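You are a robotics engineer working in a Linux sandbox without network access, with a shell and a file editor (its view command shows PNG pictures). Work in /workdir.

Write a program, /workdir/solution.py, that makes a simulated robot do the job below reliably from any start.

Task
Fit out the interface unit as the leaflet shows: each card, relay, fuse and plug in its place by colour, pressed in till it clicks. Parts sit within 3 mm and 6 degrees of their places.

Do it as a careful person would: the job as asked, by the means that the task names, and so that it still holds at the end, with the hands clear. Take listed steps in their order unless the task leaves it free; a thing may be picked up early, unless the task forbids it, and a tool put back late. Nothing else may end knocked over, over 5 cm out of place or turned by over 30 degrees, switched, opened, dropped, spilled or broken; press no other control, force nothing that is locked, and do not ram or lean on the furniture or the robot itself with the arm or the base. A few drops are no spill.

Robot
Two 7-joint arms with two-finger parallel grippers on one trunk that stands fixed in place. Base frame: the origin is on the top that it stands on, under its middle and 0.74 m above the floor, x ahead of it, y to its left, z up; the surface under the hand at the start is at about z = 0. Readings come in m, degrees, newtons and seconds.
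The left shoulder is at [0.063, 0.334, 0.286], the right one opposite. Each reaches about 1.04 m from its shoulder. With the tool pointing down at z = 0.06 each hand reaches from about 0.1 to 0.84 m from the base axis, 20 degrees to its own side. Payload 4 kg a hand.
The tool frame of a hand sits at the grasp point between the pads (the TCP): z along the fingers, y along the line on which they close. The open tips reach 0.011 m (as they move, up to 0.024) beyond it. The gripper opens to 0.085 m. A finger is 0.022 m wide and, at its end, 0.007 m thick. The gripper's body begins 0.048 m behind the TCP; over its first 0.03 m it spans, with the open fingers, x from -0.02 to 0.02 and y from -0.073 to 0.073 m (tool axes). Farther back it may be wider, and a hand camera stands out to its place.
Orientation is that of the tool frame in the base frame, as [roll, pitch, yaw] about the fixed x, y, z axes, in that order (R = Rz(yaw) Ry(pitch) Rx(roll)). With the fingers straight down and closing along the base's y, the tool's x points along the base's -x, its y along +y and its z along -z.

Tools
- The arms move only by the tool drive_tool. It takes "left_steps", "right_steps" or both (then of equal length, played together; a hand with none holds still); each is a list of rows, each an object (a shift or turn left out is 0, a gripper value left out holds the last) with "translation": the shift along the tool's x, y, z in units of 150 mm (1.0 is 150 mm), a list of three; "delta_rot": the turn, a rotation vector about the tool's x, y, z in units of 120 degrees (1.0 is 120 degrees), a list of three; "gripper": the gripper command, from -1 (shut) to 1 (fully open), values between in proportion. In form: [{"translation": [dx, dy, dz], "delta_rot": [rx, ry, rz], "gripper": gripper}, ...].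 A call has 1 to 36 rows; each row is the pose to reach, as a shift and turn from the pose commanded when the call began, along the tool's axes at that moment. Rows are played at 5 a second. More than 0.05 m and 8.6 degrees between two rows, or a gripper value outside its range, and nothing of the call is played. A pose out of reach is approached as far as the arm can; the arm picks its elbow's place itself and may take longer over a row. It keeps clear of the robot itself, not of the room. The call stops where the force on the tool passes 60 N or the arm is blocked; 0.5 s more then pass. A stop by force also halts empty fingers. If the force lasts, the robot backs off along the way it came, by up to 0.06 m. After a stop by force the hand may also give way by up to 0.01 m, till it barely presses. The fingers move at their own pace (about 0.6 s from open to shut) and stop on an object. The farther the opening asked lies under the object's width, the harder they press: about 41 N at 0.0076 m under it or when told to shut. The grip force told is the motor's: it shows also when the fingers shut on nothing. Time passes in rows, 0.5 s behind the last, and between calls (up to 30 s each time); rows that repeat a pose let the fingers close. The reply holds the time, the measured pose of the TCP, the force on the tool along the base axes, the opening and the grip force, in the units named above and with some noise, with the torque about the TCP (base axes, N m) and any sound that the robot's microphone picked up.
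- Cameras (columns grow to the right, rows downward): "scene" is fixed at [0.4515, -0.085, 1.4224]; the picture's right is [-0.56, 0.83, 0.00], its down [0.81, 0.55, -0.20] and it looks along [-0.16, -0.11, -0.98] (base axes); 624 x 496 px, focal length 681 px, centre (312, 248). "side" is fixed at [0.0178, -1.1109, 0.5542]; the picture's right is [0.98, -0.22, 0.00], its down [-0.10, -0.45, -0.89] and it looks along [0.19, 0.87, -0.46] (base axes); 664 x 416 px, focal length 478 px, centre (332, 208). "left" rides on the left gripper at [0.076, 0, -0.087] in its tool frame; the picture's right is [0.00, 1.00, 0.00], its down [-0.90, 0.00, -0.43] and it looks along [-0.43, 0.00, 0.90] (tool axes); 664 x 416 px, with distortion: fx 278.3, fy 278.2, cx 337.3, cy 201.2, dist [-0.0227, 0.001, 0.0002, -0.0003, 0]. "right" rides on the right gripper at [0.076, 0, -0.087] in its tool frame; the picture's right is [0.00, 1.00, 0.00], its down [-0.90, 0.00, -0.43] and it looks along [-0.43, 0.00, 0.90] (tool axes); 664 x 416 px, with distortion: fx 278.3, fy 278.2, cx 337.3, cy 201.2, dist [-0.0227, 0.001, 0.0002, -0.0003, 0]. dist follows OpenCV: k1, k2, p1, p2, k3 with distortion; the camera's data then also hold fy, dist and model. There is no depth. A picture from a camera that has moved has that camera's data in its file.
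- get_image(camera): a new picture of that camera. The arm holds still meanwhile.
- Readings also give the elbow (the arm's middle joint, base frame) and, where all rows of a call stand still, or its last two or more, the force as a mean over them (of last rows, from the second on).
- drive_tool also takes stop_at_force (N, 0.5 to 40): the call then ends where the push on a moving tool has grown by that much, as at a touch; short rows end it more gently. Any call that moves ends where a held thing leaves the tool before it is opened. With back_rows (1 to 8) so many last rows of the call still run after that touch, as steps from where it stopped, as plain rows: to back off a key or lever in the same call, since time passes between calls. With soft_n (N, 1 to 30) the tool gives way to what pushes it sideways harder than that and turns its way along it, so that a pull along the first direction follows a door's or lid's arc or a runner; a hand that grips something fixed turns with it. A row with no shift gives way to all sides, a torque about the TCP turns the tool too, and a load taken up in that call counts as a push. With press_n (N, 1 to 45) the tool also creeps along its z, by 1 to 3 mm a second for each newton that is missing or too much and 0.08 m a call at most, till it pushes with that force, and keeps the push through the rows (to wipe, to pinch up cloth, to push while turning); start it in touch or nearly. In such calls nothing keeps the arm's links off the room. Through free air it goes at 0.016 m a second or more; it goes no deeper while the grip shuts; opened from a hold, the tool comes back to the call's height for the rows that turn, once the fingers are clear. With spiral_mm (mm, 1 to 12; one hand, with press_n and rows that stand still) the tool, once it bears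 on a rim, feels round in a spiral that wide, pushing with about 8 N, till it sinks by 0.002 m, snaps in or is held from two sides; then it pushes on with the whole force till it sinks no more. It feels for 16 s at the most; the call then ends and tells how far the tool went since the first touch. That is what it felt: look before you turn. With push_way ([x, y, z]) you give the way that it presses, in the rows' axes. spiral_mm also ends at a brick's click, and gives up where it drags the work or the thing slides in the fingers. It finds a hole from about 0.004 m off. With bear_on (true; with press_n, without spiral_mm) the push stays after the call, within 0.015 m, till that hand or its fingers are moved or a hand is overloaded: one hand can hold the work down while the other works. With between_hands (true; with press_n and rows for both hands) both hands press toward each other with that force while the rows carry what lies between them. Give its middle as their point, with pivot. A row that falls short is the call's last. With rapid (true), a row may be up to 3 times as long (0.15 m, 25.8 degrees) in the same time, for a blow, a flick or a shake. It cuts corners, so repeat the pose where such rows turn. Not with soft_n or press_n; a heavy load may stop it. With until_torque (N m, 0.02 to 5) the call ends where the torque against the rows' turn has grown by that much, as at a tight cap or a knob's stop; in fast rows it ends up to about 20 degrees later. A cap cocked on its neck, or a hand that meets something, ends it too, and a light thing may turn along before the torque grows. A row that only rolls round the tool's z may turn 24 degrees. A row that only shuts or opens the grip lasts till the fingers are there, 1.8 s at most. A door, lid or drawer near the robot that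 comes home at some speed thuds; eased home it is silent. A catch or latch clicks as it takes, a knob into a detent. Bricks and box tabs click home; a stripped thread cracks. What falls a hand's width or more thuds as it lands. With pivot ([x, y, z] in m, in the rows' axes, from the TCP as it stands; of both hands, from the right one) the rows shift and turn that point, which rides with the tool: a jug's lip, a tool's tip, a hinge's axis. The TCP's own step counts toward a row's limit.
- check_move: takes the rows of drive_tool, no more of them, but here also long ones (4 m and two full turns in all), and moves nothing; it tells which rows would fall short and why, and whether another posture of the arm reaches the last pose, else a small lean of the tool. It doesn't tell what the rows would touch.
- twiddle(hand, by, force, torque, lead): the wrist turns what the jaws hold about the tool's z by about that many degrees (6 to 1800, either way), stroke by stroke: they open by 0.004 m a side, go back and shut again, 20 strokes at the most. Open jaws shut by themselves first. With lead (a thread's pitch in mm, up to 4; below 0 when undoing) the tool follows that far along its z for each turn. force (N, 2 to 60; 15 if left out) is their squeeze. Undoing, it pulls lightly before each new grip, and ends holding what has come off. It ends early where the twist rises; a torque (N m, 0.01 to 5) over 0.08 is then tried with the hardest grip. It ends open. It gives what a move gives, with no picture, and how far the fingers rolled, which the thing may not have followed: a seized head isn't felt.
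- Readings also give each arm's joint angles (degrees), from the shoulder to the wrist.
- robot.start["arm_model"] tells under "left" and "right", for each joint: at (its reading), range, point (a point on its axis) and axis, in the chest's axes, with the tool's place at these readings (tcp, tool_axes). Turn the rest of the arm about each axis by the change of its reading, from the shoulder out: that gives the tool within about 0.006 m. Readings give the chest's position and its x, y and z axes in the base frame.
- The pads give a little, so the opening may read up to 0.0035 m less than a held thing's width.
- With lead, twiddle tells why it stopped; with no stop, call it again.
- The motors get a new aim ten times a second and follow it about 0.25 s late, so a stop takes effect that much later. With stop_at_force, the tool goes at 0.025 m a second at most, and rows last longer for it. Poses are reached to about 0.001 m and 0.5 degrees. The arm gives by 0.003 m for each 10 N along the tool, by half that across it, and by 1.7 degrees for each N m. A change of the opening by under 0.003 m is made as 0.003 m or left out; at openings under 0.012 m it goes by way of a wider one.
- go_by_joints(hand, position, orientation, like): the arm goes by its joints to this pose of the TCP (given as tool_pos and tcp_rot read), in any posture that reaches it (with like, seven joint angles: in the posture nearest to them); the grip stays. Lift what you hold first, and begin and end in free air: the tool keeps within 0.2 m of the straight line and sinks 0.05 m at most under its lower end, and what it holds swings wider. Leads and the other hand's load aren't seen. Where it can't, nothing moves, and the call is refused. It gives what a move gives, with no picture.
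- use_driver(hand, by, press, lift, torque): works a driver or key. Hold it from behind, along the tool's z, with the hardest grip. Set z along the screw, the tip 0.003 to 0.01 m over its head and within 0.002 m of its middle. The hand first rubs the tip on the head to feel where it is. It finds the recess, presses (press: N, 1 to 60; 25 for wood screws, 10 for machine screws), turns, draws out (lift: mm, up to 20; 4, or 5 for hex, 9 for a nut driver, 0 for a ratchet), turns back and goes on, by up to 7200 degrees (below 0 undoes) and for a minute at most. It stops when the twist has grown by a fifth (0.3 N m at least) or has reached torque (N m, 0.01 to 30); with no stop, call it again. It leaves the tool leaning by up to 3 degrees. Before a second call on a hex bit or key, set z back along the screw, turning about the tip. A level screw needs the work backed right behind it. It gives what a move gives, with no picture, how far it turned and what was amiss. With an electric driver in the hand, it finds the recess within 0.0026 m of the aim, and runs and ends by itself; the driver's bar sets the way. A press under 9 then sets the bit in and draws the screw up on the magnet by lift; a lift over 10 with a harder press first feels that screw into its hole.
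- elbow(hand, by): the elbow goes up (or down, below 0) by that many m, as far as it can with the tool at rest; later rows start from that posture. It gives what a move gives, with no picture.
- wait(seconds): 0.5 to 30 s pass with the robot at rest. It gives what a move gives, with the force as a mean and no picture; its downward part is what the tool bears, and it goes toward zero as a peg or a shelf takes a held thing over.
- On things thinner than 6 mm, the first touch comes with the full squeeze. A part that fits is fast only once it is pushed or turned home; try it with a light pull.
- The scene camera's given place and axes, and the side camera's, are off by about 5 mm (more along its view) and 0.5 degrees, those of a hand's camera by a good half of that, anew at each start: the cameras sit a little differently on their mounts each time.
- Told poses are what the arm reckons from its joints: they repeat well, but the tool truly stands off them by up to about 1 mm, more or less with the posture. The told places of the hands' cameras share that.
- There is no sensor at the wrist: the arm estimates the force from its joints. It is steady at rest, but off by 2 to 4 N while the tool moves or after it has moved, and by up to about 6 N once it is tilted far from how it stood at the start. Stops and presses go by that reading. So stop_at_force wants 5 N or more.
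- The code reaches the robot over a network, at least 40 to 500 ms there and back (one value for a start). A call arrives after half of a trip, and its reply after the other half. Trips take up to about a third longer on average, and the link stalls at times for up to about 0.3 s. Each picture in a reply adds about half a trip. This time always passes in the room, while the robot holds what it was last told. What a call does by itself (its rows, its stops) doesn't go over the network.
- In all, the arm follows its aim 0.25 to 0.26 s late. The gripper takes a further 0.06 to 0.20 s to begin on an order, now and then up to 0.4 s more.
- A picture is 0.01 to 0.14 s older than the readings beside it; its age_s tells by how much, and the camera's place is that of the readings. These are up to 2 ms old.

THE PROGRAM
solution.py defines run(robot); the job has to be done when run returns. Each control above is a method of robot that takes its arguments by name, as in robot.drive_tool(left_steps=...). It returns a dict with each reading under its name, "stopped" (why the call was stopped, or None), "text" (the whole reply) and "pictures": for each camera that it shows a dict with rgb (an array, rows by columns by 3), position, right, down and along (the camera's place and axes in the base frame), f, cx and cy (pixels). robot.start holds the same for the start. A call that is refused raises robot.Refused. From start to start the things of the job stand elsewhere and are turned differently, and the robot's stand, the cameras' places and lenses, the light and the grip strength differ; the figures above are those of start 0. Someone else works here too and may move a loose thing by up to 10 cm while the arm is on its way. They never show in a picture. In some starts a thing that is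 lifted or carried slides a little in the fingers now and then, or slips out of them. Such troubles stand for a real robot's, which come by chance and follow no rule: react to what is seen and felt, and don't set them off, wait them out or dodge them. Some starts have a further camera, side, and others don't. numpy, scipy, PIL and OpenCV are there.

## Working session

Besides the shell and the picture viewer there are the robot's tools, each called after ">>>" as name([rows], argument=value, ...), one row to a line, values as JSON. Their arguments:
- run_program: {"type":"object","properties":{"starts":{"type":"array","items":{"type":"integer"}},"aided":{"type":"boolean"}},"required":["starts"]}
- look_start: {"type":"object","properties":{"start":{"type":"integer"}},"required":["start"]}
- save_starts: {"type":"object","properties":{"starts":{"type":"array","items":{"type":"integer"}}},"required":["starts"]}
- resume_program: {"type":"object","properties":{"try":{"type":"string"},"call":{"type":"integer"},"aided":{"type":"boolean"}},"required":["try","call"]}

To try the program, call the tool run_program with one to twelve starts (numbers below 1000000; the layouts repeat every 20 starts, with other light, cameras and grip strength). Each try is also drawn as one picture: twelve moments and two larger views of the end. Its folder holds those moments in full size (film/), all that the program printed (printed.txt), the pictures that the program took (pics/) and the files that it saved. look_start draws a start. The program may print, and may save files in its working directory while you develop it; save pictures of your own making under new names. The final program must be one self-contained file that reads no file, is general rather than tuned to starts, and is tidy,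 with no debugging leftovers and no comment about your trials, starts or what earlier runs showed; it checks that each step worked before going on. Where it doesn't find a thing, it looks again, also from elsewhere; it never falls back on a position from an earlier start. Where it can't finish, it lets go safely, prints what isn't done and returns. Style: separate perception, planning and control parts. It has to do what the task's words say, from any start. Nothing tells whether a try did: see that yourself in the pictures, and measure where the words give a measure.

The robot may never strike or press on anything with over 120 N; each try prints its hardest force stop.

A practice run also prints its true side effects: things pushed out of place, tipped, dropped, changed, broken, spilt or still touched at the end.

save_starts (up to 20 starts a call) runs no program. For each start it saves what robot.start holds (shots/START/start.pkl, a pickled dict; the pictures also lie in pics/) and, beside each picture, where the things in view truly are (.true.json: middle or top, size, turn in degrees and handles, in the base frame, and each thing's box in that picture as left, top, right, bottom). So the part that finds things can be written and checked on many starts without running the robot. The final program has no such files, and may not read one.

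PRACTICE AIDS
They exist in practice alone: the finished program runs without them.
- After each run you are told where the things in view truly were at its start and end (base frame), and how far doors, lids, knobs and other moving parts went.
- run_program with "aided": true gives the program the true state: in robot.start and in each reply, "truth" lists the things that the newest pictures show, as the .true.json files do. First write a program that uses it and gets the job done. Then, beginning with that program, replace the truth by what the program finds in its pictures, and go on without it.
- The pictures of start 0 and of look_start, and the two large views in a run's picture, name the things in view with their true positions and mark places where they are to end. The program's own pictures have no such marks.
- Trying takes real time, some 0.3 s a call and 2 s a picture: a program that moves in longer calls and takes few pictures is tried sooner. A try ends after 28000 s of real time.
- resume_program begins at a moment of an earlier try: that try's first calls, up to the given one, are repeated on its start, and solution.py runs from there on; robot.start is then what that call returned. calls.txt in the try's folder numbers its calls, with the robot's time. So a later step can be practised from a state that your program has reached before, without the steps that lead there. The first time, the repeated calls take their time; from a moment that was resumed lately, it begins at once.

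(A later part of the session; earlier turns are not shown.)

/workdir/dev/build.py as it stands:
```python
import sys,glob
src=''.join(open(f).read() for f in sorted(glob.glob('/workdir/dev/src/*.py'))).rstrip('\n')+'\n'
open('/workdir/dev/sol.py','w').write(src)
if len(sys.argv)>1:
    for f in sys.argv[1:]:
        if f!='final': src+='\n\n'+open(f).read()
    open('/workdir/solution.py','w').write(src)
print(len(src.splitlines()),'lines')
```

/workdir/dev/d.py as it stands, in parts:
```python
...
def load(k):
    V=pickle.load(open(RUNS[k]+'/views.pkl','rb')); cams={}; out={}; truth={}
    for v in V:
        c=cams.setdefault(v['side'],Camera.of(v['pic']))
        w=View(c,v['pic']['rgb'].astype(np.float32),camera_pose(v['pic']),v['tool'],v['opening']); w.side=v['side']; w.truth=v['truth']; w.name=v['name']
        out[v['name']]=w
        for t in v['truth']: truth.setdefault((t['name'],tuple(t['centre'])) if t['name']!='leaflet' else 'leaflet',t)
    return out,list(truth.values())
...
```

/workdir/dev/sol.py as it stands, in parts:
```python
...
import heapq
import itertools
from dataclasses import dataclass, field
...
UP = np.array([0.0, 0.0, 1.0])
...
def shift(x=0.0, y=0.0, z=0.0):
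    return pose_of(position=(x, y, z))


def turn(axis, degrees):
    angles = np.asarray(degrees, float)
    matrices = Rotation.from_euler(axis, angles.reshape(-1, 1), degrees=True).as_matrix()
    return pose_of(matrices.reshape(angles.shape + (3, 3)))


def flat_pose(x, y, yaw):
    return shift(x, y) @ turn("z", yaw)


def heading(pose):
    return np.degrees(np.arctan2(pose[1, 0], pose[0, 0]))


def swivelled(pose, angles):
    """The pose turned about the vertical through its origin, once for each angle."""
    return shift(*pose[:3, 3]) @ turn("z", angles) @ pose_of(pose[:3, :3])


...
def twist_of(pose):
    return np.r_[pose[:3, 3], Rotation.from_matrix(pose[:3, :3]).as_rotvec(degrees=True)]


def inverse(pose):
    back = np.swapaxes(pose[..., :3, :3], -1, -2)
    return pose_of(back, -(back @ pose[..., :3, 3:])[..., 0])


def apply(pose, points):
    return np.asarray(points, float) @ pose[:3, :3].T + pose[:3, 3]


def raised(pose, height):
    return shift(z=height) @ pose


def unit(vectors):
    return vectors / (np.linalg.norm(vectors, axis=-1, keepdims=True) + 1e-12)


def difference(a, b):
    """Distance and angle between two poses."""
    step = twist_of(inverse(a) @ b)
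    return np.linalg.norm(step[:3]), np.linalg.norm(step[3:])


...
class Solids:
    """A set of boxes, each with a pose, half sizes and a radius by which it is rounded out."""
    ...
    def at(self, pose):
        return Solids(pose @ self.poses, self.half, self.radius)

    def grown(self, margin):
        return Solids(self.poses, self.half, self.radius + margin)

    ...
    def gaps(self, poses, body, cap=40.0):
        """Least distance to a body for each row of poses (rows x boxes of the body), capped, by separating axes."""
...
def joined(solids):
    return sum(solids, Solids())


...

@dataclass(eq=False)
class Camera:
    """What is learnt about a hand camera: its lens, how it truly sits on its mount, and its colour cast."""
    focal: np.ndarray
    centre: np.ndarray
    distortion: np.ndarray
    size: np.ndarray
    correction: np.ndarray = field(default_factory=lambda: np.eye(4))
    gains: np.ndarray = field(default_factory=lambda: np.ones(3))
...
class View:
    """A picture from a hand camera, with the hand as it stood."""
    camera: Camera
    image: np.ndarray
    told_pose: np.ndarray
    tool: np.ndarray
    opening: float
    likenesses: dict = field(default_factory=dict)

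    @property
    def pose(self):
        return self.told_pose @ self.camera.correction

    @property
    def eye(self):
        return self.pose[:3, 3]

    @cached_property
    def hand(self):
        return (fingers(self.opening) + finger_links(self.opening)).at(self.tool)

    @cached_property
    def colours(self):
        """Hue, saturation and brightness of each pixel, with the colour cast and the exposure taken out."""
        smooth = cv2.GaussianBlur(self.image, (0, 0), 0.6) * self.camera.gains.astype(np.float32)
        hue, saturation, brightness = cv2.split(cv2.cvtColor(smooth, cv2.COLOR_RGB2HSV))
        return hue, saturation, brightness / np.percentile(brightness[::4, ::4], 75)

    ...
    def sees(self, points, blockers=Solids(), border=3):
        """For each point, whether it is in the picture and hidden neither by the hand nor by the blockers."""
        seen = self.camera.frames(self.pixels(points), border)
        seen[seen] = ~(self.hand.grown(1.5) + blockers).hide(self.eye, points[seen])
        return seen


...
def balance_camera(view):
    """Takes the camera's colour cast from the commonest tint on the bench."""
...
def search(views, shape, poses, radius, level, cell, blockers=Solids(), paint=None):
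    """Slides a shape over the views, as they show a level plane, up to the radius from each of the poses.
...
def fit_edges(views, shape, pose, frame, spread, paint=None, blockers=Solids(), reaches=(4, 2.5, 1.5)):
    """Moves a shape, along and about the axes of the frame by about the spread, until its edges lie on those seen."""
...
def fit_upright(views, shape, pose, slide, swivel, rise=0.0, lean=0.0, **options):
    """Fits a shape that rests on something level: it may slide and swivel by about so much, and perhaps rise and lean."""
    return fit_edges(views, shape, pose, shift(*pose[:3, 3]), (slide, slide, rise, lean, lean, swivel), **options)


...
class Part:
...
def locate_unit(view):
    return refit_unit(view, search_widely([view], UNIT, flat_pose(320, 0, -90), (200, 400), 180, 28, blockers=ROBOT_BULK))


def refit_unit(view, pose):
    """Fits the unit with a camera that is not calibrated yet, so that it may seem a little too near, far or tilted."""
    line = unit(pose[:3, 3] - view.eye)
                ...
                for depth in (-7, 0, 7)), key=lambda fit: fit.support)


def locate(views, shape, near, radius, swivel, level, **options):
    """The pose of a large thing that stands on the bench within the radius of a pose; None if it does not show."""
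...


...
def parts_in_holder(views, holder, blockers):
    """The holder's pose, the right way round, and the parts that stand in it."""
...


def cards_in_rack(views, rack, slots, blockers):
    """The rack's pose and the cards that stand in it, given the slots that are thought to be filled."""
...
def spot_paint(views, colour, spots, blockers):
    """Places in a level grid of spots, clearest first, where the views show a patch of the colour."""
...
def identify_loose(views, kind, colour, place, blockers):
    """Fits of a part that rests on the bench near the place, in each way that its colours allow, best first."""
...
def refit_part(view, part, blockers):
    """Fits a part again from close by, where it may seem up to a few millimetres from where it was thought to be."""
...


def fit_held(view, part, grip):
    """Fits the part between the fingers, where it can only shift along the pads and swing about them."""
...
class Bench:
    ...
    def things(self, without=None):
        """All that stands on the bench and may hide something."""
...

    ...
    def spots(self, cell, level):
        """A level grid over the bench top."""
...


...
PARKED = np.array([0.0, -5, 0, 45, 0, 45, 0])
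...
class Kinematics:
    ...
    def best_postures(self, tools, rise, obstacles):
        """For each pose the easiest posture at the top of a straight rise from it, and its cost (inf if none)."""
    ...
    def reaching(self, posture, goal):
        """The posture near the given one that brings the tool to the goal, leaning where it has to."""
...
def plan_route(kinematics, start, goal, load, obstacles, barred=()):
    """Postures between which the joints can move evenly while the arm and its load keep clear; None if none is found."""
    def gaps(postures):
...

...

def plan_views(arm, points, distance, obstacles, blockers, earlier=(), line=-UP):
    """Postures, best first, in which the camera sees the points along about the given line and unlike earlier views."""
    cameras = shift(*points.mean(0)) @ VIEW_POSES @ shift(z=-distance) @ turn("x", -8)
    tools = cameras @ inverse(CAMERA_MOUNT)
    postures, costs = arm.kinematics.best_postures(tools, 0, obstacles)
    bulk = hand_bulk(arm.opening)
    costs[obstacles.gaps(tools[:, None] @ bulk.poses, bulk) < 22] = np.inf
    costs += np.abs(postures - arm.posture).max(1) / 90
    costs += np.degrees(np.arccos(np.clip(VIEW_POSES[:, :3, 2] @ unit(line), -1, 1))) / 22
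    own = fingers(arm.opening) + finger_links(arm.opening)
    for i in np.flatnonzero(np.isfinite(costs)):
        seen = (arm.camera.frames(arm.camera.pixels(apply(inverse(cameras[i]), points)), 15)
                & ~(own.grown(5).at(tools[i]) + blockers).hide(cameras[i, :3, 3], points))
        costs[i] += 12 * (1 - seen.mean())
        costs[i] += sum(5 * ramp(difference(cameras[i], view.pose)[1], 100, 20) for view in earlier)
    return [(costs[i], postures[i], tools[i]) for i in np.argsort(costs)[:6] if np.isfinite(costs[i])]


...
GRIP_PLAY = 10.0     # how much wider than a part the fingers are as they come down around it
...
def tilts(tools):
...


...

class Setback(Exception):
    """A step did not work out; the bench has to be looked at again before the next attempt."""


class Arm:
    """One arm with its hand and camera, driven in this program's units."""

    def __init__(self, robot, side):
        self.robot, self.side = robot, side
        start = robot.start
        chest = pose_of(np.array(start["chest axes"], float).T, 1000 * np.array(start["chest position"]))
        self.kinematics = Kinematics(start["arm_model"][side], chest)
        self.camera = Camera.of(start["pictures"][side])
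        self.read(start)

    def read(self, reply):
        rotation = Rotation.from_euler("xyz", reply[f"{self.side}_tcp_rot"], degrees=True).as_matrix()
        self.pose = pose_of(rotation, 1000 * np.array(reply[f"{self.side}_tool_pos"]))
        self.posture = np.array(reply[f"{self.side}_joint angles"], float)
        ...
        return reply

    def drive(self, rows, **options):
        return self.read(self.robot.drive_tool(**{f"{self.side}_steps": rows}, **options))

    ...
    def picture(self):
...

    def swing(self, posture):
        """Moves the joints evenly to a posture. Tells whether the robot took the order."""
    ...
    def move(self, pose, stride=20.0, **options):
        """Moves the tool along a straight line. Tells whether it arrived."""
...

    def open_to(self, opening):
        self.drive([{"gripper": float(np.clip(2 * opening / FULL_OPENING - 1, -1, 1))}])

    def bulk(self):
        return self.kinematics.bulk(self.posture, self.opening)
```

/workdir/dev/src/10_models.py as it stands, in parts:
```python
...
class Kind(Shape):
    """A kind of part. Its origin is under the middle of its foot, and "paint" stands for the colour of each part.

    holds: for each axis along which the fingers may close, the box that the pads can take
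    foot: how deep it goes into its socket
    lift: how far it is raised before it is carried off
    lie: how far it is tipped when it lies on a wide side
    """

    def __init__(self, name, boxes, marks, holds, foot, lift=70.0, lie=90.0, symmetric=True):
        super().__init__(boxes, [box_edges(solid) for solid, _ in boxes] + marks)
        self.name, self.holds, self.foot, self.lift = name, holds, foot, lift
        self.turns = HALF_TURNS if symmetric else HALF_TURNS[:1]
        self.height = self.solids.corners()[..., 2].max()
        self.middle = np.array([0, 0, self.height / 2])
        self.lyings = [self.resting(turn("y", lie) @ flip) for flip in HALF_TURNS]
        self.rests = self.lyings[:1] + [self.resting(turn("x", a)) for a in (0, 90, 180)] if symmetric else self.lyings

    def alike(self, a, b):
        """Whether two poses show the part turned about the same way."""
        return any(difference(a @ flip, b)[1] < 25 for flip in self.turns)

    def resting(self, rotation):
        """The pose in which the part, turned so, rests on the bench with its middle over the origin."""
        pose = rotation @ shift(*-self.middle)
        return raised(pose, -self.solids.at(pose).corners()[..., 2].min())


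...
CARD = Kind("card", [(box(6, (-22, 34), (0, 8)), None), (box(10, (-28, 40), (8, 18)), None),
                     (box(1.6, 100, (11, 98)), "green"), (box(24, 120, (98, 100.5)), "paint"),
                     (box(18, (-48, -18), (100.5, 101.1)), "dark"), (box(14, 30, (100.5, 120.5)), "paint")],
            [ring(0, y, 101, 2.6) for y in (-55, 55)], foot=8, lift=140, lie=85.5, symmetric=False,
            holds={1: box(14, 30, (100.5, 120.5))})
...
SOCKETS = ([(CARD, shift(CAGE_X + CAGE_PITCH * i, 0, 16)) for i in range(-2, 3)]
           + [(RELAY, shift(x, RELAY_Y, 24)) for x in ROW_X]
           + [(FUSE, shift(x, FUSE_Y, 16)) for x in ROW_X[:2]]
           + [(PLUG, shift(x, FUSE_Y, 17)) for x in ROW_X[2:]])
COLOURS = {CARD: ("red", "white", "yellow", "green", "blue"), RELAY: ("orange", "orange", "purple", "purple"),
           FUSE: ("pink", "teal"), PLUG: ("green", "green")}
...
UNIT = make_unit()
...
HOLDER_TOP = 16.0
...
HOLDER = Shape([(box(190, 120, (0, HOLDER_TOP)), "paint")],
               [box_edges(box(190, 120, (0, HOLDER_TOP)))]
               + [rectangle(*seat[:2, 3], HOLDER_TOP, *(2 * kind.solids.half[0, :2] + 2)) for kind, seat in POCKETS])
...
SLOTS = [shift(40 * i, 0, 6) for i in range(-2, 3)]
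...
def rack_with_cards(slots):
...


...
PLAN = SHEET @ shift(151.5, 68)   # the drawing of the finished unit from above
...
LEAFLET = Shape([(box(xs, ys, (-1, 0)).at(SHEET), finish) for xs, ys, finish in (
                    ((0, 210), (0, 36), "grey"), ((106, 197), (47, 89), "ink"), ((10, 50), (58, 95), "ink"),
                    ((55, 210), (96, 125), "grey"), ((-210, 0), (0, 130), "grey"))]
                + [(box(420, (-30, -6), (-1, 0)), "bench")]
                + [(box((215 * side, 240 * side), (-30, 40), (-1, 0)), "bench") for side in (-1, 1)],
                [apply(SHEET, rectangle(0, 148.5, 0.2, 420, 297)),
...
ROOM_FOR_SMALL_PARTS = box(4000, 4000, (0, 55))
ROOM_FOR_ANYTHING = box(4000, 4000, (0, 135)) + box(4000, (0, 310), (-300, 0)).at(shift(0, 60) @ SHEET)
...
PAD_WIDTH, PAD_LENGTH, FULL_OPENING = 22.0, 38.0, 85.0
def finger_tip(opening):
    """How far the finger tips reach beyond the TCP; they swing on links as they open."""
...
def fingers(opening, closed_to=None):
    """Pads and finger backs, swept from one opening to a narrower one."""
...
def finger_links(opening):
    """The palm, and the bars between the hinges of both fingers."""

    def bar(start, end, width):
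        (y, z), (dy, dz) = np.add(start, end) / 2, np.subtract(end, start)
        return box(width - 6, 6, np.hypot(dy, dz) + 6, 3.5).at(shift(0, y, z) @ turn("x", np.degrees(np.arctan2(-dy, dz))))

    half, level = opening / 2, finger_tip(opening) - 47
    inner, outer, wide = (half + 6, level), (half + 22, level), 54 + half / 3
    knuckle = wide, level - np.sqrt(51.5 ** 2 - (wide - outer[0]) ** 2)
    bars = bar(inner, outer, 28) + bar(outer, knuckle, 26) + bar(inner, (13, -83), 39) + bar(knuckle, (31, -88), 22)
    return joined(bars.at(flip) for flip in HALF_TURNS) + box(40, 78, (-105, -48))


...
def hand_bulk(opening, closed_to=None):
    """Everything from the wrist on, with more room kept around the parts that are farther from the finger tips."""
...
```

View /workdir/view/a.png

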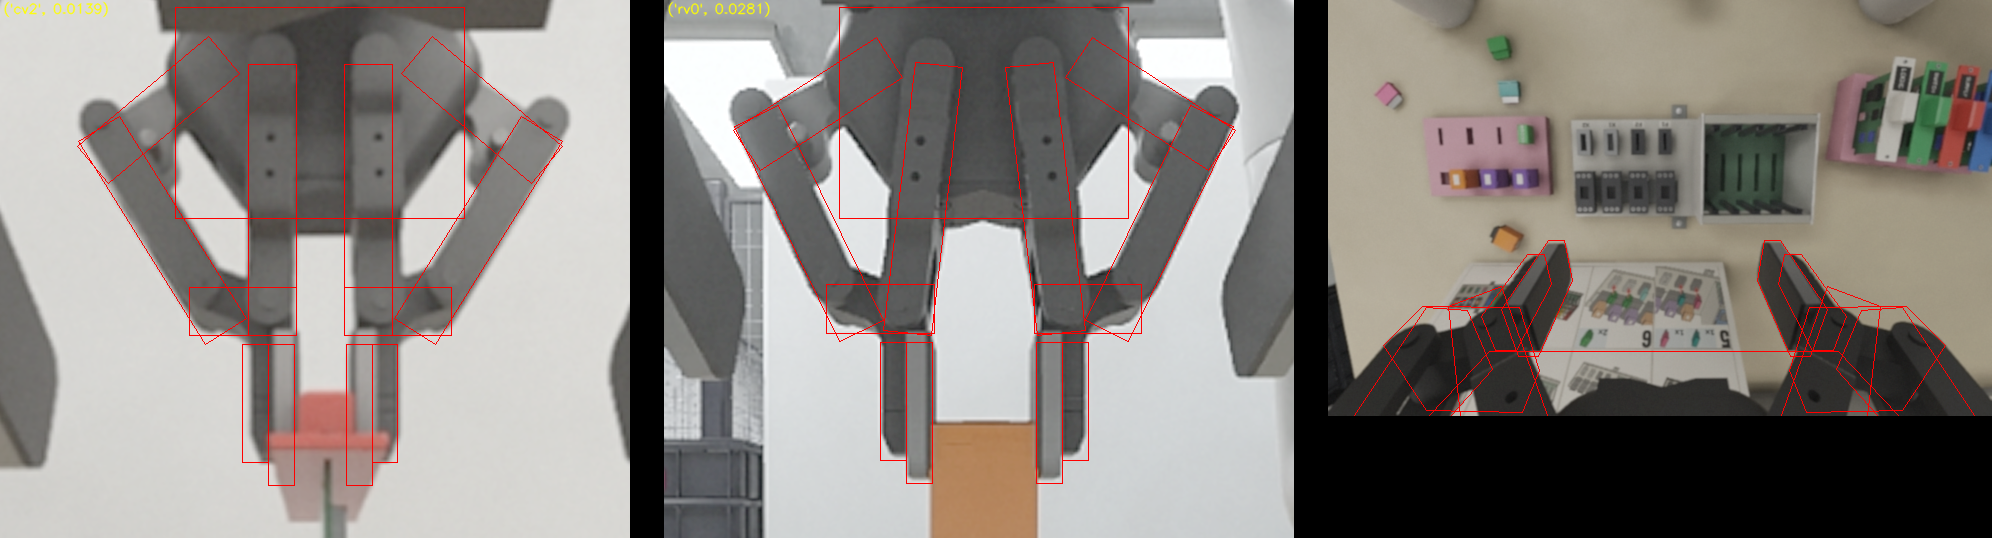

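```bash
cd /workdir && python3 - <<'EOF'
s=open('dev/src/10_models.py').read()
s=s.replace('54 + half / 3','56 + half / 3').replace('51.5 ** 2','56 ** 2')
s=s.replace('''    foot: how deep it goes into its socket
''','''    foot: how deep it goes into its socket
    entry: how far above its seat it first meets the unit, if that is not at the socket
''')
s=s.replace('foot, lift=70.0,','foot, entry=None, lift=70.0,')
s=s.replace('''self.name, self.holds, self.foot, self.lift = name, holds, foot, lift''','''self.name, self.holds, self.foot, self.entry, self.lift = name, holds, foot, entry or foot, lift''')
s=s.replace('foot=8, lift=140,','foot=8, entry=83, lift=140,')
open('dev/src/10_models.py','w').write(s)

s=open('dev/src/32_look.py').read()
s=s.replace('hand_bulk(arm.opening)','hand_bulk(FULL_OPENING)').replace('fingers(arm.opening) + finger_links(arm.opening)','fingers(FULL_OPENING) + finger_links(FULL_OPENING)')
s=s.replace('''

def plan_views''','''

def patch(centre, width, length=None):
    """A level grid of points around a place."""
    steps = np.linspace(-0.5, 0.5, 5)
    return centre + np.array([(a * width, b * (length or width), 0) for a in steps for b in steps])


def plan_views''')
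open('dev/src/32_look.py','w').write(s)

s=open('dev/src/40_arm.py').read()
s=s.replace('''        self.read(start)

''','''        self.read(start)
        self.load = None     # what the fingers hold
        self.unit = None     # the unit's pose as this arm and its camera make it out

''')
s=s.replace('''    def drive(self''','''    @property
    def parking(self):
        return np.where([0, 0, 0, 0, 1, 0, 1], self.posture, PARKED)

    @property
    def is_parked(self):
        return np.abs(self.posture - self.parking)[[1, 3, 5]].max() < 8

    def drive(self''')
s=s.replace('''    def open_to(self, opening):
        self.drive([{"gripper": float(np.clip(2 * opening / FULL_OPENING - 1, -1, 1))}])

    def bulk(self):
        return self.kinematics.bulk(self.posture, self.opening)
''','''    def press_down(self, force, **options):
        """Presses straight down. Tells whether something clicked."""
        down = self.pose[:3, :3].T @ -UP
        return "snap" in self.drive([{}] * 10, press_n=force, push_way=down.tolist(), **options).get("heard", "")

    def open_to(self, opening):
        if abs(opening - self.opening) > 1.5:
            self.drive([{"gripper": float(np.clip(2 * opening / FULL_OPENING - 1, -1, 1))}])

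    def hand(self):
        """The hand and what it holds, in the tool's frame."""
        held = self.load.part.kind.solids.at(inverse(self.load.grip)) if self.load else Solids()
        return hand_bulk(self.opening) + held


''')
s=s.replace('''class Arm:''','''@dataclass
class Load:
    part: Part          # with the pose from which it was taken
    grip: np.ndarray    # the tool's pose in the part's frame, as last seen
    width: float


class Arm:''')
open('dev/src/40_arm.py','w').write(s)
EOF
cat > dev/src/41_crew.py <<'EOF'
# ======================================================================================================================
# Control: moving about and handling parts
# ======================================================================================================================

TOUCH = 9.0          # N, at which a descent stops
PUSH = 36.0          # N, for pressing a part home
FIRM_PUSH = 45.0


class Crew:
    """Both arms, of which one works while the other is parked, and what they know about the bench."""

    def __init__(self, robot):
        self.arms = self.left, self.right = Arm(robot, "left"), Arm(robot, "right")
        self.bench = Bench()

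    def other(self, arm):
        return self.right if arm is self.left else self.left

    def workspace(self, arm, without=None):
        """The obstacles for an arm once the other one is parked."""
        other = self.other(arm)
        return self.bench.obstacles(without) + other.kinematics.bulk(other.parking, FULL_OPENING)

    def go(self, arm, posture):
        """Takes an arm to a posture by a clear route. Tells whether there was one."""
        other, barred = self.other(arm), []
        obstacles = self.bench.obstacles() + other.kinematics.bulk(other.posture, other.opening)
        for _ in range(4):
            route = plan_route(arm.kinematics, arm.posture, posture, arm.hand(), obstacles, barred)
            if route is None:
                return False
            refused = next((step for step in route if not arm.swing(step)), None)
            if refused is None:
                return True
            barred.append(np.r_[arm.posture, refused])
        return False

    def park(self, arm):
        return arm.is_parked or self.go(arm, arm.parking)

    def travel(self, arm, posture, tool):
        self.park(self.other(arm))
        return self.go(arm, arm.kinematics.reaching(posture, tool))

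    def look(self, points, distance, arms=None, earlier=(), line=-UP, without=None):
        """Takes a picture of the points from about that distance, and from elsewhere than the earlier views."""
        options = [(cost + arm.is_parked, arm, posture, tool) for arm in arms or self.arms
                   for cost, posture, tool in plan_views(arm, points, distance, self.workspace(arm),
                                                         self.bench.things(without), earlier, line)]
        for _, arm, posture, tool in sorted(options, key=lambda option: option[0]):
            if self.travel(arm, posture, tool):
                arm.open_to(FULL_OPENING)
                return arm.picture()
        raise Setback("no camera can get to look at a place")

    def take(self, part, transfer):
        """Looks at the part once more from above its place, grips it and lifts it."""
        arm, grip, lift = transfer.arm, transfer.grip, part.kind.lift
        arm.open_to(grip.width + GRIP_PLAY)
        if not self.travel(arm, transfer.above_source, raised(part.pose @ grip.pose, lift)):
            raise Setback(f"there is no clear route to the {part}")
        fit = refit_part(arm.picture(), part, self.bench.things(part))
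        if fit.support < 0.3 or fit.agreement < 0.4:
            raise Setback(f"the {part} is not where it was")
        part.pose = fit.pose
        goal = part.pose @ grip.pose
        arm.move(raised(goal, min(lift, 40)))
        if not arm.descend(goal):
            arm.rise(lift)
            raise Setback(f"the fingers met something on their way down to the {part}")
        arm.open_to(0)
        if abs(arm.opening - grip.width) > 3.5:
            arm.open_to(grip.width + GRIP_PLAY)
            arm.rise(lift)
            raise Setback(f"the fingers did not close properly on the {part}")
        self.bench.parts.remove(part)
        arm.load = Load(part, inverse(part.pose) @ arm.pose, grip.width)
        arm.load.grip = grip.pose
        arm.rise(lift)
        arm.check_load()

    def carry(self, arm, posture, target):
        """Carries the load to above a target pose, and returns a picture from there."""
        part = arm.load.part
        if not self.travel(arm, posture, raised(target @ arm.load.grip, part.kind.lift)):
            raise Setback(f"there is no clear route for the {part}")
        return self.measure_grip(arm)

    def measure_grip(self, arm):
        """Sees how the load sits in the fingers now. Returns the picture."""
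        arm.check_load()
        view = arm.picture()
        fit = fit_held(view, arm.load.part, arm.load.grip)
        if fit.support < 0.3:
            raise Setback(f"the {arm.load.part} does not show in the fingers as it should")
        arm.load.grip = inverse(fit.pose) @ view.tool
        return view

    def release(self, arm, pose, loose):
        """Lets go of the load, which then has that pose, and lifts the hand off it."""
        part, width, arm.load = arm.load.part, arm.load.width, None
        part.pose, part.loose = pose, loose
        arm.open_to(width + GRIP_PLAY - 2)
        arm.rise(min(part.kind.lift, 70))
        return part

    def lay_down(self, transfer):
        arm = transfer.arm
        self.carry(arm, transfer.above_target, transfer.target)
        goal = transfer.target @ arm.load.grip
        arm.move(raised(goal, 25))
        arm.descend(raised(goal, -0.5))
        self.bench.parts.append(self.release(arm, transfer.target, loose=True))

    def insert(self, transfer, number):
        """Pushes the load into its socket and lets go. Tells whether it clicked."""
        arm = transfer.arm
        kind, place = arm.load.part.kind, inverse(self.bench.unit) @ transfer.target
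        view = self.carry(arm, transfer.above_target, transfer.target)
        for force in (PUSH, FIRM_PUSH, FIRM_PUSH):
            target = self.sight_unit(arm, view, place) @ place
            goal = target @ arm.load.grip
            arm.move(raised(goal, kind.entry + 15))
            arm.descend(raised(goal, kind.entry + 3)) and arm.descend(raised(goal, kind.foot + 2))
            clicked = arm.feel_home(force)
            if not clicked:
                self.measure_grip(arm)
            height = (inverse(target) @ arm.pose @ inverse(arm.load.grip))[2, 3]
            if clicked or height < kind.foot - 2.5:
                self.bench.fitted[number] = self.release(arm, self.bench.unit @ place, loose=False)
                return clicked
            arm.move(raised(arm.pose, kind.entry + 25 - height))
            view = self.measure_grip(arm)
        raise Setback(f"the {arm.load.part} does not find its socket")

    def sight_unit(self, arm, view, place):
        """The unit's pose as the arm makes it out in its present posture, to be exact around a place on it."""
        blockers = joined(part.bulk for part in self.bench.fitted.values())
        blockers += arm.load.part.kind.solids.at(view.tool @ inverse(arm.load.grip)).grown(2)
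        fit = fit_edges([view], UNIT, arm.unit, arm.unit @ place, (0.4, 0.4, 0.2, 0, 0, 0.1), blockers=blockers,
                        reaches=(3, 2, 1.5))
        return fit.pose if fit.support > 0.35 else arm.unit

    def press_on(self, part):
        """Presses on top of a part that stands in its socket, with the fingers shut. Tells whether it clicked."""
        tips = part.pose @ shift(z=part.kind.height + finger_tip(0)) @ turn("z", np.arange(0, 360, 90)) @ turn("x", 180)
        options = []
        for arm in self.arms:
            obstacles, hand = self.workspace(arm, part), hand_bulk(0)
            postures, costs = arm.kinematics.best_postures(tips, 50, obstacles)
            costs[obstacles.gaps(tips[:, None] @ hand.poses, hand) < 2] = np.inf
            options += [(costs[i] + arm.is_parked, arm, postures[i], tips[i]) for i in np.flatnonzero(np.isfinite(costs))]
        for _, arm, posture, tool in sorted(options, key=lambda option: option[0]):
            if self.travel(arm, posture, raised(tool, 50)):
                arm.open_to(0)
                arm.descend(arm.unit @ inverse(self.bench.unit) @ tool)
                clicked = arm.press_down(FIRM_PUSH)
                arm.rise(70)
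                return clicked
        return False

    def put_back(self, arm):
        """Returns the load to where it was taken from."""
        part = arm.load.part
        goal = part.pose @ arm.load.grip
        postures, costs = arm.kinematics.best_postures(goal[None], part.kind.lift, self.workspace(arm))
        self.travel(arm, postures[0], raised(goal, part.kind.lift))
        if not arm.descend(goal) and not part.loose:
            arm.feel_home(12)
        self.bench.parts.append(self.release(arm, part.pose, part.loose))


EOF
python3 - <<'EOF'
s=open('/workdir/dev/src/40_arm.py').read()
s=s.replace('''    def press_down(self''','''    def descend(self, pose):
        """Moves gently, up to a touch. Tells whether it arrived."""
        return self.move(pose, 5, stop_at_force=TOUCH)

    def rise(self, height):
        self.move(raised(self.pose, height), 12)

    def feel_home(self, force):
        """Feels for the opening under the load and pushes it in. Tells whether it clicked."""
        for _ in range(3):
            level = self.pose[2, 3]
            if self.press_down(force, spiral_mm=3):
                return True
            if level - self.pose[2, 3] < 2.5:
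                break
        return False

    def check_load(self):
        if self.load and self.opening < self.load.width - 4:
            part, self.load = self.load.part, None
            raise Setback(f"the {part} has slipped out of the fingers")

    def press_down(self''')
s=s.replace('''

class Setback''','''
TOUCH = 9.0   # N, at which a descent stops


class Setback''',1)
open('/workdir/dev/src/40_arm.py','w').write(s)
s=open('/workdir/dev/src/41_crew.py').read()
s=s.replace("TOUCH = 9.0          # N, at which a descent stops\n","")
s=s.replace('''        arm.load = Load(part, inverse(part.pose) @ arm.pose, grip.width)
        arm.load.grip = grip.pose
''','''        arm.load = Load(part, grip.pose, grip.width)
''')
open('/workdir/dev/src/41_crew.py','w').write(s)
EOF
cat > dev/src/50_job.py <<'EOF'
# ======================================================================================================================
# The job
# ======================================================================================================================

# Stretches of the bench that one picture covers, in the unit's frame: middle, width, depth and the camera's distance.
OVERVIEWS = [((330, -20, 0), 400, 480, 440), ((130, -190, 0), 400, 200, 420), ((30, 60, 0), 500, 260, 440),
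             ((-270, -40, 80), 360, 400, 380)]
ATTEMPTS = 7


class Job:
    def __init__(self, robot):
        self.crew = Crew(robot)
        self.bench = self.crew.bench
        self.colours = None      # for each socket, from the leaflet
        self.slots = SLOTS       # those of the rack that hold a card
        self.clicked = set()
        self.surveyed = False

    # Getting to know the bench

    def find_unit(self):
        views = []
        for y in (0, 150, -150, 0, 300, -300):
            views.append(self.crew.look(patch((310, y, 0), 300, 760), 440, [self.crew.right], views))
            balance_camera(views[-1])
            fit = locate_unit(views[-1])
            if fit.support > 0.5:
                self.bench.unit = flat_pose(*fit.pose[:2, 3], heading(fit.pose))
                self.bench.unexplored = ROOM_FOR_ANYTHING.at(self.bench.unit)
                return
        raise Setback("the unit does not show")

    def calibrate(self, arm):
        """Learns how the arm's camera sits and where the unit is for this arm, from several pictures of the unit."""
        views, good = [], []
        for _ in range(7):
            views.append(self.crew.look(apply(self.bench.unit, patch((20, 0, 35), 260, 140)), 255, [arm], views))
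            if arm is self.crew.left and len(views) == 1:
                balance_camera(views[0])
            fit = refit_unit(views[-1], self.bench.unit)
            if fit.support <= 0.55:
                fit = refit_unit(views[-1], search([views[-1]], UNIT, swivelled(self.bench.unit, np.arange(-3, 3.1, 0.5)), 20, 28, 1.5)[0][1])
            good += [(views[-1], fit)] * bool(fit.support > 0.5)
            if len(good) >= 3:
                arm.unit, misfit = calibrate(*zip(*good[-3:]))
                if misfit < 0.6:
                    self.bench.unit = arm.unit
                    return
        raise Setback(f"the {arm.side} camera cannot be calibrated")

    def missing(self):
        """The kinds and colours of the parts that are neither fitted nor known to be somewhere."""
        known = [(part.kind, part.colour) for part in self.bench.parts + list(self.bench.fitted.values())]
        return list(Counter((kind, colour) for kind in COLOURS for colour in COLOURS[kind]) - Counter(known))

    def survey(self):
        """Finds everything that may have been moved, and looks again from elsewhere while something is missing."""
        bench, views = self.bench, []
        for arm in self.crew.arms:
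            self.crew.park(arm)
        for _ in range(3):
            bench.parts, bench.unexplored = [], ROOM_FOR_ANYTHING.at(bench.unit)
            for middle, width, depth, distance in OVERVIEWS:
                views.append(self.crew.look(apply(bench.unit, patch(middle, width, depth)), distance, earlier=views))
            if self.find_fixtures(views):
                self.find_parts(views)
                if not self.missing():
                    break
        else:
            if bench.leaflet is None or bench.holder is None or bench.rack is None:
                raise Setback("the leaflet, the holder or the rack does not show")
        bench.unexplored, self.surveyed = Solids(), True

    def find_fixtures(self, views):
        bench = self.bench
        last_rack = bench.rack
        bench.leaflet = bench.holder = bench.rack = None
        bench.leaflet = locate(views, LEAFLET, bench.unit @ shift(100, 160), (150, 400), 45, 25, blockers=bench.things())
        near, radius, swivel = (bench.unit @ shift(-250, -20), (250, 350), 90) if last_rack is None else (last_rack, 130, 45)
        bench.rack = locate(views, rack_with_cards(self.slots), near, radius, swivel, 106 if self.slots else 40,
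                            paint=COLOURS[CARD] if self.slots else "rose", blockers=bench.things())
        if bench.leaflet is None or bench.rack is None:
            return False
        cards = joined(CARD.solids.at(bench.rack @ slot) for slot in self.slots)
        bench.holder = locate(views, HOLDER, bench.unit @ shift(250, -20), (250, 350), 90, HOLDER_TOP, paint="rose",
                              blockers=bench.things() + cards)
        bench.unexplored = ROOM_FOR_SMALL_PARTS + cards
        return bench.holder is not None

    def find_parts(self, overviews):
        bench, look = self.bench, self.crew.look
        if any(kind is CARD for kind, _ in self.missing()):
            view = look(apply(bench.rack, patch((0, 0, 108), 190, 130)), 240, earlier=overviews[4:])
            rack, bench.rack = bench.rack, None
            bench.rack, cards = cards_in_rack([view], rack, self.slots, bench.things())
            bench.parts += cards
        close = [look(apply(bench.holder, patch((0, 0, 40), 170, 100)), 220)]
        holder, bench.holder = bench.holder, None
        bench.holder, parts = parts_in_holder(close, holder, bench.things())
        bench.parts += parts
        for kind, colour in sorted(self.missing(), key=lambda need: -need[0].height):
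            blockers = bench.things().grown(4)
            for place in spot_paint(overviews, "green" if kind is CARD else colour, bench.spots(3, 12), blockers):
                if (kind, colour) in self.missing() and all(np.linalg.norm(part.centre - place) > 22 for part in bench.parts):
                    self.inspect(kind, colour, place, close)

    def inspect(self, kind, colour, place, close):
        """Looks closely at a place from two sides, or more if in doubt, and notes the part if it lies there."""
        points, distance = patch(place, kind.height + 20), 200 if kind is not CARD else 260
        views = [view for view in close if np.linalg.norm(view.eye - place) < distance + 70
                 and view.sees(points, self.bench.things()).all()][-1:]
        while len(views) < 4:
            views.append(self.crew.look(points, distance, earlier=views))
            close.append(views[-1])
            fits = identify_loose(views, kind, colour, place, self.bench.things())
            if len(views) > 1 and (not fits or fits[0].merit < 0.1):
                return
            if len(views) > 1 and fits[0].support > 0.4 and fits[0].agreement > 0.5 and all(
                    fit.merit < 0.87 * fits[0].merit or kind.alike(fit.pose, fits[0].pose) for fit in fits):
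                self.bench.parts.append(Part(kind, colour, fits[0].pose, loose=True))
                return

    def read_leaflet(self):
        views = []
        while self.colours is None:
            if len(views) == 5:
                raise Setback("the leaflet cannot be read")
            plan = self.bench.leaflet @ PLAN
            views.append(self.crew.look(apply(plan, patch((0, 0, 4), 110, 60)), 210, earlier=views, line=-plan[:3, 2]))
            self.colours = read_leaflet(views[-1], fit_upright(views[-1:], LEAFLET, self.bench.leaflet, 3, 0.5).pose)

    # Fitting the parts

    def choose(self, number, failed):
        """The best part and transfer for a socket, keeping away from the transfers that failed before."""
        (kind, seat), bench = SOCKETS[number], self.bench
        parts = [part for part in bench.parts if part.kind is kind and part.colour == self.colours[number]]
        options = []
        for planner in (plan_direct, plan_staged):
            for part in parts:
                workspaces = {arm: self.crew.workspace(arm, part) for arm in self.crew.arms}
                for plan in planner(part, bench.unit @ seat, bench, workspaces):
                    repeats = sum(old.arm is plan.arm and difference(old.grip.pose, plan.grip.pose)[1] < 12 for old in failed)
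                    options.append((plan.cost + 0.7 * plan.arm.is_parked + 1.2 * repeats, part, plan))
            if options and min(cost for cost, _, _ in options) < 7.5:
                break
        if not options:
            raise Setback(f"no {self.colours[number]} {kind.name} can be " + ("reached" if parts else "found"))
        return min(options, key=lambda option: option[0])[1:]

    def fill(self, number):
        failed = []
        for _ in range(ATTEMPTS):
            transfer = None
            try:
                if not self.surveyed:
                    self.survey()
                part, transfer = self.choose(number, failed)
                self.crew.take(part, transfer)
                if transfer.staged:
                    self.crew.lay_down(transfer)
                    continue
                if self.crew.insert(transfer, number) or self.crew.press_on(part):
                    self.clicked.add(number)
                self.slots = [slot for slot in self.slots if any(
                    np.linalg.norm((self.bench.rack @ slot - card.pose)[:2, 3]) < 12 for card in self.bench.parts)]
                return
            except Setback as setback:
                print(f"Setback: {setback}.")
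                failed += [transfer] if transfer else []
                self.recover()

    def recover(self):
        self.surveyed = False
        for arm in self.crew.arms:
            if arm.load and arm.opening > arm.load.width - 4:
                self.crew.put_back(arm)
            arm.load = None

    def do(self):
        self.find_unit()
        for arm in (self.crew.right, self.crew.left):
            self.calibrate(arm)
        self.survey()
        self.read_leaflet()
        for number in range(len(SOCKETS)):
            self.fill(number)


def run(robot):
    job = Job(robot)
    try:
        job.do()
    except Setback as setback:
        print(f"Giving up: {setback}.")
    for arm in job.crew.arms:
        job.crew.park(arm)
    print("not done:", [number for number in range(len(SOCKETS)) if number not in job.clicked])
EOF
sed -i 's/^import itertools$/import itertools\nfrom collections import Counter/' dev/src/00_head.py
cat > dev/dbg.py <<'EOF'
# ---- debugging wrapper (development only)
import time as _t, pickle as _pk, traceback as _tb
np.set_printoptions(suppress=True, linewidth=200, precision=1)
_LOG = open('log.txt', 'w'); _ST = {'clock': 0, 'truth': [], 'n': 0, 'pic': 0}; _KEEP = []
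def log(*a):
    print('%6.1f #%d' % (_ST['clock'], _ST['n']), *a, file=_LOG, flush=True)
_print = print
def print(*a, **k):
    _print(*a, **k)
    if 'file' not in k: log('>>>', *a)
def _wrap(owner, name, after):
    old = owner[name] if isinstance(owner, dict) else getattr(owner, name)
    def new(*a, **k):
        r = old(*a, **k)
        try: after(r, *a, **k)
        except Exception: log('DBGERR', _tb.format_exc())
        return r
    if isinstance(owner, dict): owner[name] = new
    else: setattr(owner, name, new)
def _f(f): return 'sup %.2f agr %.2f seen %.2f' % (f.support, f.agreement, f.seen)
def _keep(tag, view, **k):
    views = view if isinstance(view, list) else [view]
    _KEEP.append(dict(tag=tag, n=_ST['n'], views=[dict(cam=dict(v.camera.__dict__), image=v.image.astype(np.uint8), told=v.told_pose, tool=v.tool, opening=v.opening) for v in views], **k))
def _terr(name, centre):
    c = [np.array(t['centre']) * 1000 - centre for t in _ST['truth'] if t['name'].split()[0] == name.split()[0] and t['name'].split()[-1] == name.split()[-1]]
    return min(c, key=np.linalg.norm) if c else None
G = globals()
_wrap(G, 'locate_unit', lambda r, v: log('unit', _f(r), r.pose[:3, 3], '%.1f' % heading(r.pose)))
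_wrap(G, 'refit_unit', lambda r, v, p: log(' refit_unit', _f(r)))
_wrap(G, 'calibrate', lambda r, v, f: log('calibrate', r[0][:2, 3], '%.2f misfit %.2f' % (heading(r[0]), r[1]), twist_of(v[0].camera.correction), v[0].camera.gains * 100))
_wrap(G, 'locate', lambda r, v, *a, **k: log('locate', None if r is None else (r[:2, 3], round(heading(r), 1))))
_wrap(G, 'read_leaflet', lambda r, *a: log('leaflet', r and ' '.join(c[:3] for c in r)))
_wrap(G, 'parts_in_holder', lambda r, *a: log('holder', round(heading(r[0])), [str(p) for p in r[1]]))
_wrap(G, 'cards_in_rack', lambda r, *a: log('rack', round(heading(r[0])), [(p.colour, round(heading(p.pose))) for p in r[1]]))
def _il(r, v, kind, col, place, b):
    log('identify', col, kind.name, len(v), place[:2], ['%.2f/%.2f' % (f.support, f.agreement) for f in r[:3]], r and _terr(col + ' ' + kind.name, apply(r[0].pose, kind.middle)))
    _keep('identify', v, kind=kind.name, colour=col, place=place, pose=r[0].pose if r else None)
_wrap(G, 'identify_loose', _il)
def _rp(r, v, part, b):
    log('refit', part, _f(r), 'moved', twist_of(inverse(part.pose) @ r.pose), 'truth', _terr(str(part), apply(r.pose, part.kind.middle)))
    _keep('refit', v, kind=part.kind.name, colour=part.colour, pose=r.pose, before=part.pose)
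_wrap(G, 'refit_part', _rp)
def _fh(r, v, part, grip):
    pads = v.tool @ shift(z=finger_tip(v.opening) - 10)
    log('held', part, _f(r), 'moved', twist_of(inverse(pads) @ r.pose @ grip @ inverse(v.tool) @ pads), 'truth', _terr(str(part), apply(r.pose, part.kind.middle)))
    _keep('held', v, kind=part.kind.name, colour=part.colour, pose=r.pose, grip=grip)
_wrap(G, 'fit_held', _fh)
_wrap(Crew, 'sight_unit', lambda r, s, arm, v, place: log(' sight', (inverse(arm.unit @ place) @ r @ place)[:3, 3]))
def _ch(r, s, number, failed):
    part, p = r
    log('== socket', number, part, 'loose' if part.loose else '', p.arm.side, 'STAGED' if p.staged else '', 'cost %.1f grip %.1f w %d tilt %d/%d cam%+.1f' % (p.cost, p.grip.cost, p.grip.width, tilts(part.pose @ p.grip.pose), tilts(p.target @ p.grip.pose), (p.target @ p.grip.pose)[2, 0]), p.target[:2, 3], 'cpu %.0f' % _t.process_time())
_wrap(Job, 'choose', _ch)
def _mv(r, s, pose, *a, **k):
    if not r: log('  move short', pose[:3, 3] - s.pose[:3, 3], 'ang %.1f' % difference(pose, s.pose)[1], 'F', s.force)
_wrap(Arm, 'move', _mv)
_wrap(Crew, 'go', lambda r, s, arm, p: r or log('  NO ROUTE', arm.side, arm.posture, p))
_run = run
def run(robot):
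    def hook(name):
        old = getattr(robot, name)
        def new(**k):
            _ST['n'] += 1
            side = 'left' if 'left_steps' in k or k.get('hand') == 'left' else 'right'
            before = _ST.get(side)
            try: r = old(**k)
            except robot.Refused as e: log('  REFUSED', name, str(e)[:150]); raise
            _ST['clock'] = r.get('clock', _ST['clock'])
            if r.get('truth'): _ST['truth'] = r['truth']
            if side + '_tool_pos' in r: _ST[side] = np.array(r[side + '_tool_pos']) * 1000
            if 'press_n' in k: log('  press', k['press_n'], _ST[side] - before, 'F', r[side + '_wrist_force'], 'w %.1f' % (1000 * r[side + '_grip_width']), r.get('heard'), (r['stopped'] or '')[30:110])
            elif r.get('stopped') or r.get('heard'): log('  ', name, 'heard', r.get('heard'), (r['stopped'] or '')[:140])
            return r
        setattr(robot, name, new)
    for n in ('drive_tool', 'go_by_joints', 'get_image'): hook(n)
    try: _run(robot)
    except Exception: log(_tb.format_exc()); _print(_tb.format_exc()[-400:])
    finally:
        log('END cpu %.0f' % _t.process_time()); _pk.dump(_KEEP, open('keep.pkl', 'wb'))
EOF
python3 dev/build.py dev/dbg.py; python3 -m pyflakes dev/sol.py 2>/dev/null; df -h /workdir | tail -1
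```

```text
1732 lines
/dev/vda        252G  2.3G   79G   3% /
```

>>> run_program(starts=[2], aided=true)

```text
start 2: the program ran to its end; ended at 1223 s after 439 calls; force stops 0; side effects: none; picture: runs/014_start2/film.png
truly, at the start (base frame, m): red plug-in card middle [0.258, 0.354, 0.067], turned -96.0 degrees; white plug-in card middle [0.25, 0.275, 0.067], turned -96.0 degrees; yellow plug-in card middle [0.267, 0.434, 0.067], turned -96.0 degrees; green plug-in card middle [0.254, 0.314, 0.067], turned -96.0 degrees; blue plug-in card middle [0.262, 0.394, 0.067], turned -96.0 degrees; orange relay middle [0.332, -0.299, 0.03], turned -90.0 degrees; purple relay middle [0.332, -0.207, 0.03], turned -90.0 degrees; purple relay middle [0.332, -0.253, 0.03], turned -90.0 degrees; orange relay middle [0.428, -0.26, 0.011], turned 60.0 degrees; pink fuse middle [0.205, -0.428, 0.005], turned 40.0 degrees; teal fuse middle [0.203, -0.238, 0.005], turned 1.0 degrees; green terminal plug middle [0.268, -0.207, 0.022], turned -90.0 degrees; green terminal plug middle [0.14, -0.247, 0.008], turned 10.0 degrees; leaflet middle [0.569, -0.119, 0.133], turned -90.0 degrees; relay holder middle [0.3, -0.276, 0.008], turned -90.0 degrees; card holder middle [0.258, 0.356, 0.02], turned -96.0 degrees
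truly, at the end (base frame, m): red plug-in card middle [0.32, 0.161, 0.077], turned -90.0 degrees; white plug-in card middle [0.32, 0.136, 0.077], turned -90.0 degrees; yellow plug-in card middle [0.32, 0.11, 0.077], turned -90.0 degrees; green plug-in card middle [0.32, 0.085, 0.077], turned -90.0 degrees; blue plug-in card middle [0.32, 0.059, 0.077], turned -90.0 degrees; orange relay middle [0.354, -0.002, 0.047], turned -90.0 degrees; purple relay middle [0.354, -0.042, 0.047], turned -90.0 degrees; purple relay middle [0.354, -0.081, 0.047], turned -90.0 degrees; orange relay middle [0.354, -0.123, 0.048], turned -89.0 degrees; pink fuse middle [0.28, -0.003, 0.033], turned -90.0 degrees; teal fuse middle [0.28, -0.042, 0.033], turned -89.0 degrees; green terminal plug middle [0.28, -0.082, 0.033], turned -90.0 degrees; green terminal plug middle [0.021, -0.174, 0.008], turned 0.0 degrees
Setback: there is no clear route to the green plug.
Setback: there is no clear route to the green plug.
Setback: there is no clear route to the green plug.
Setback: there is no clear route to the green plug.
Setback: there is no clear route to the green plug.
not done: [12]
```

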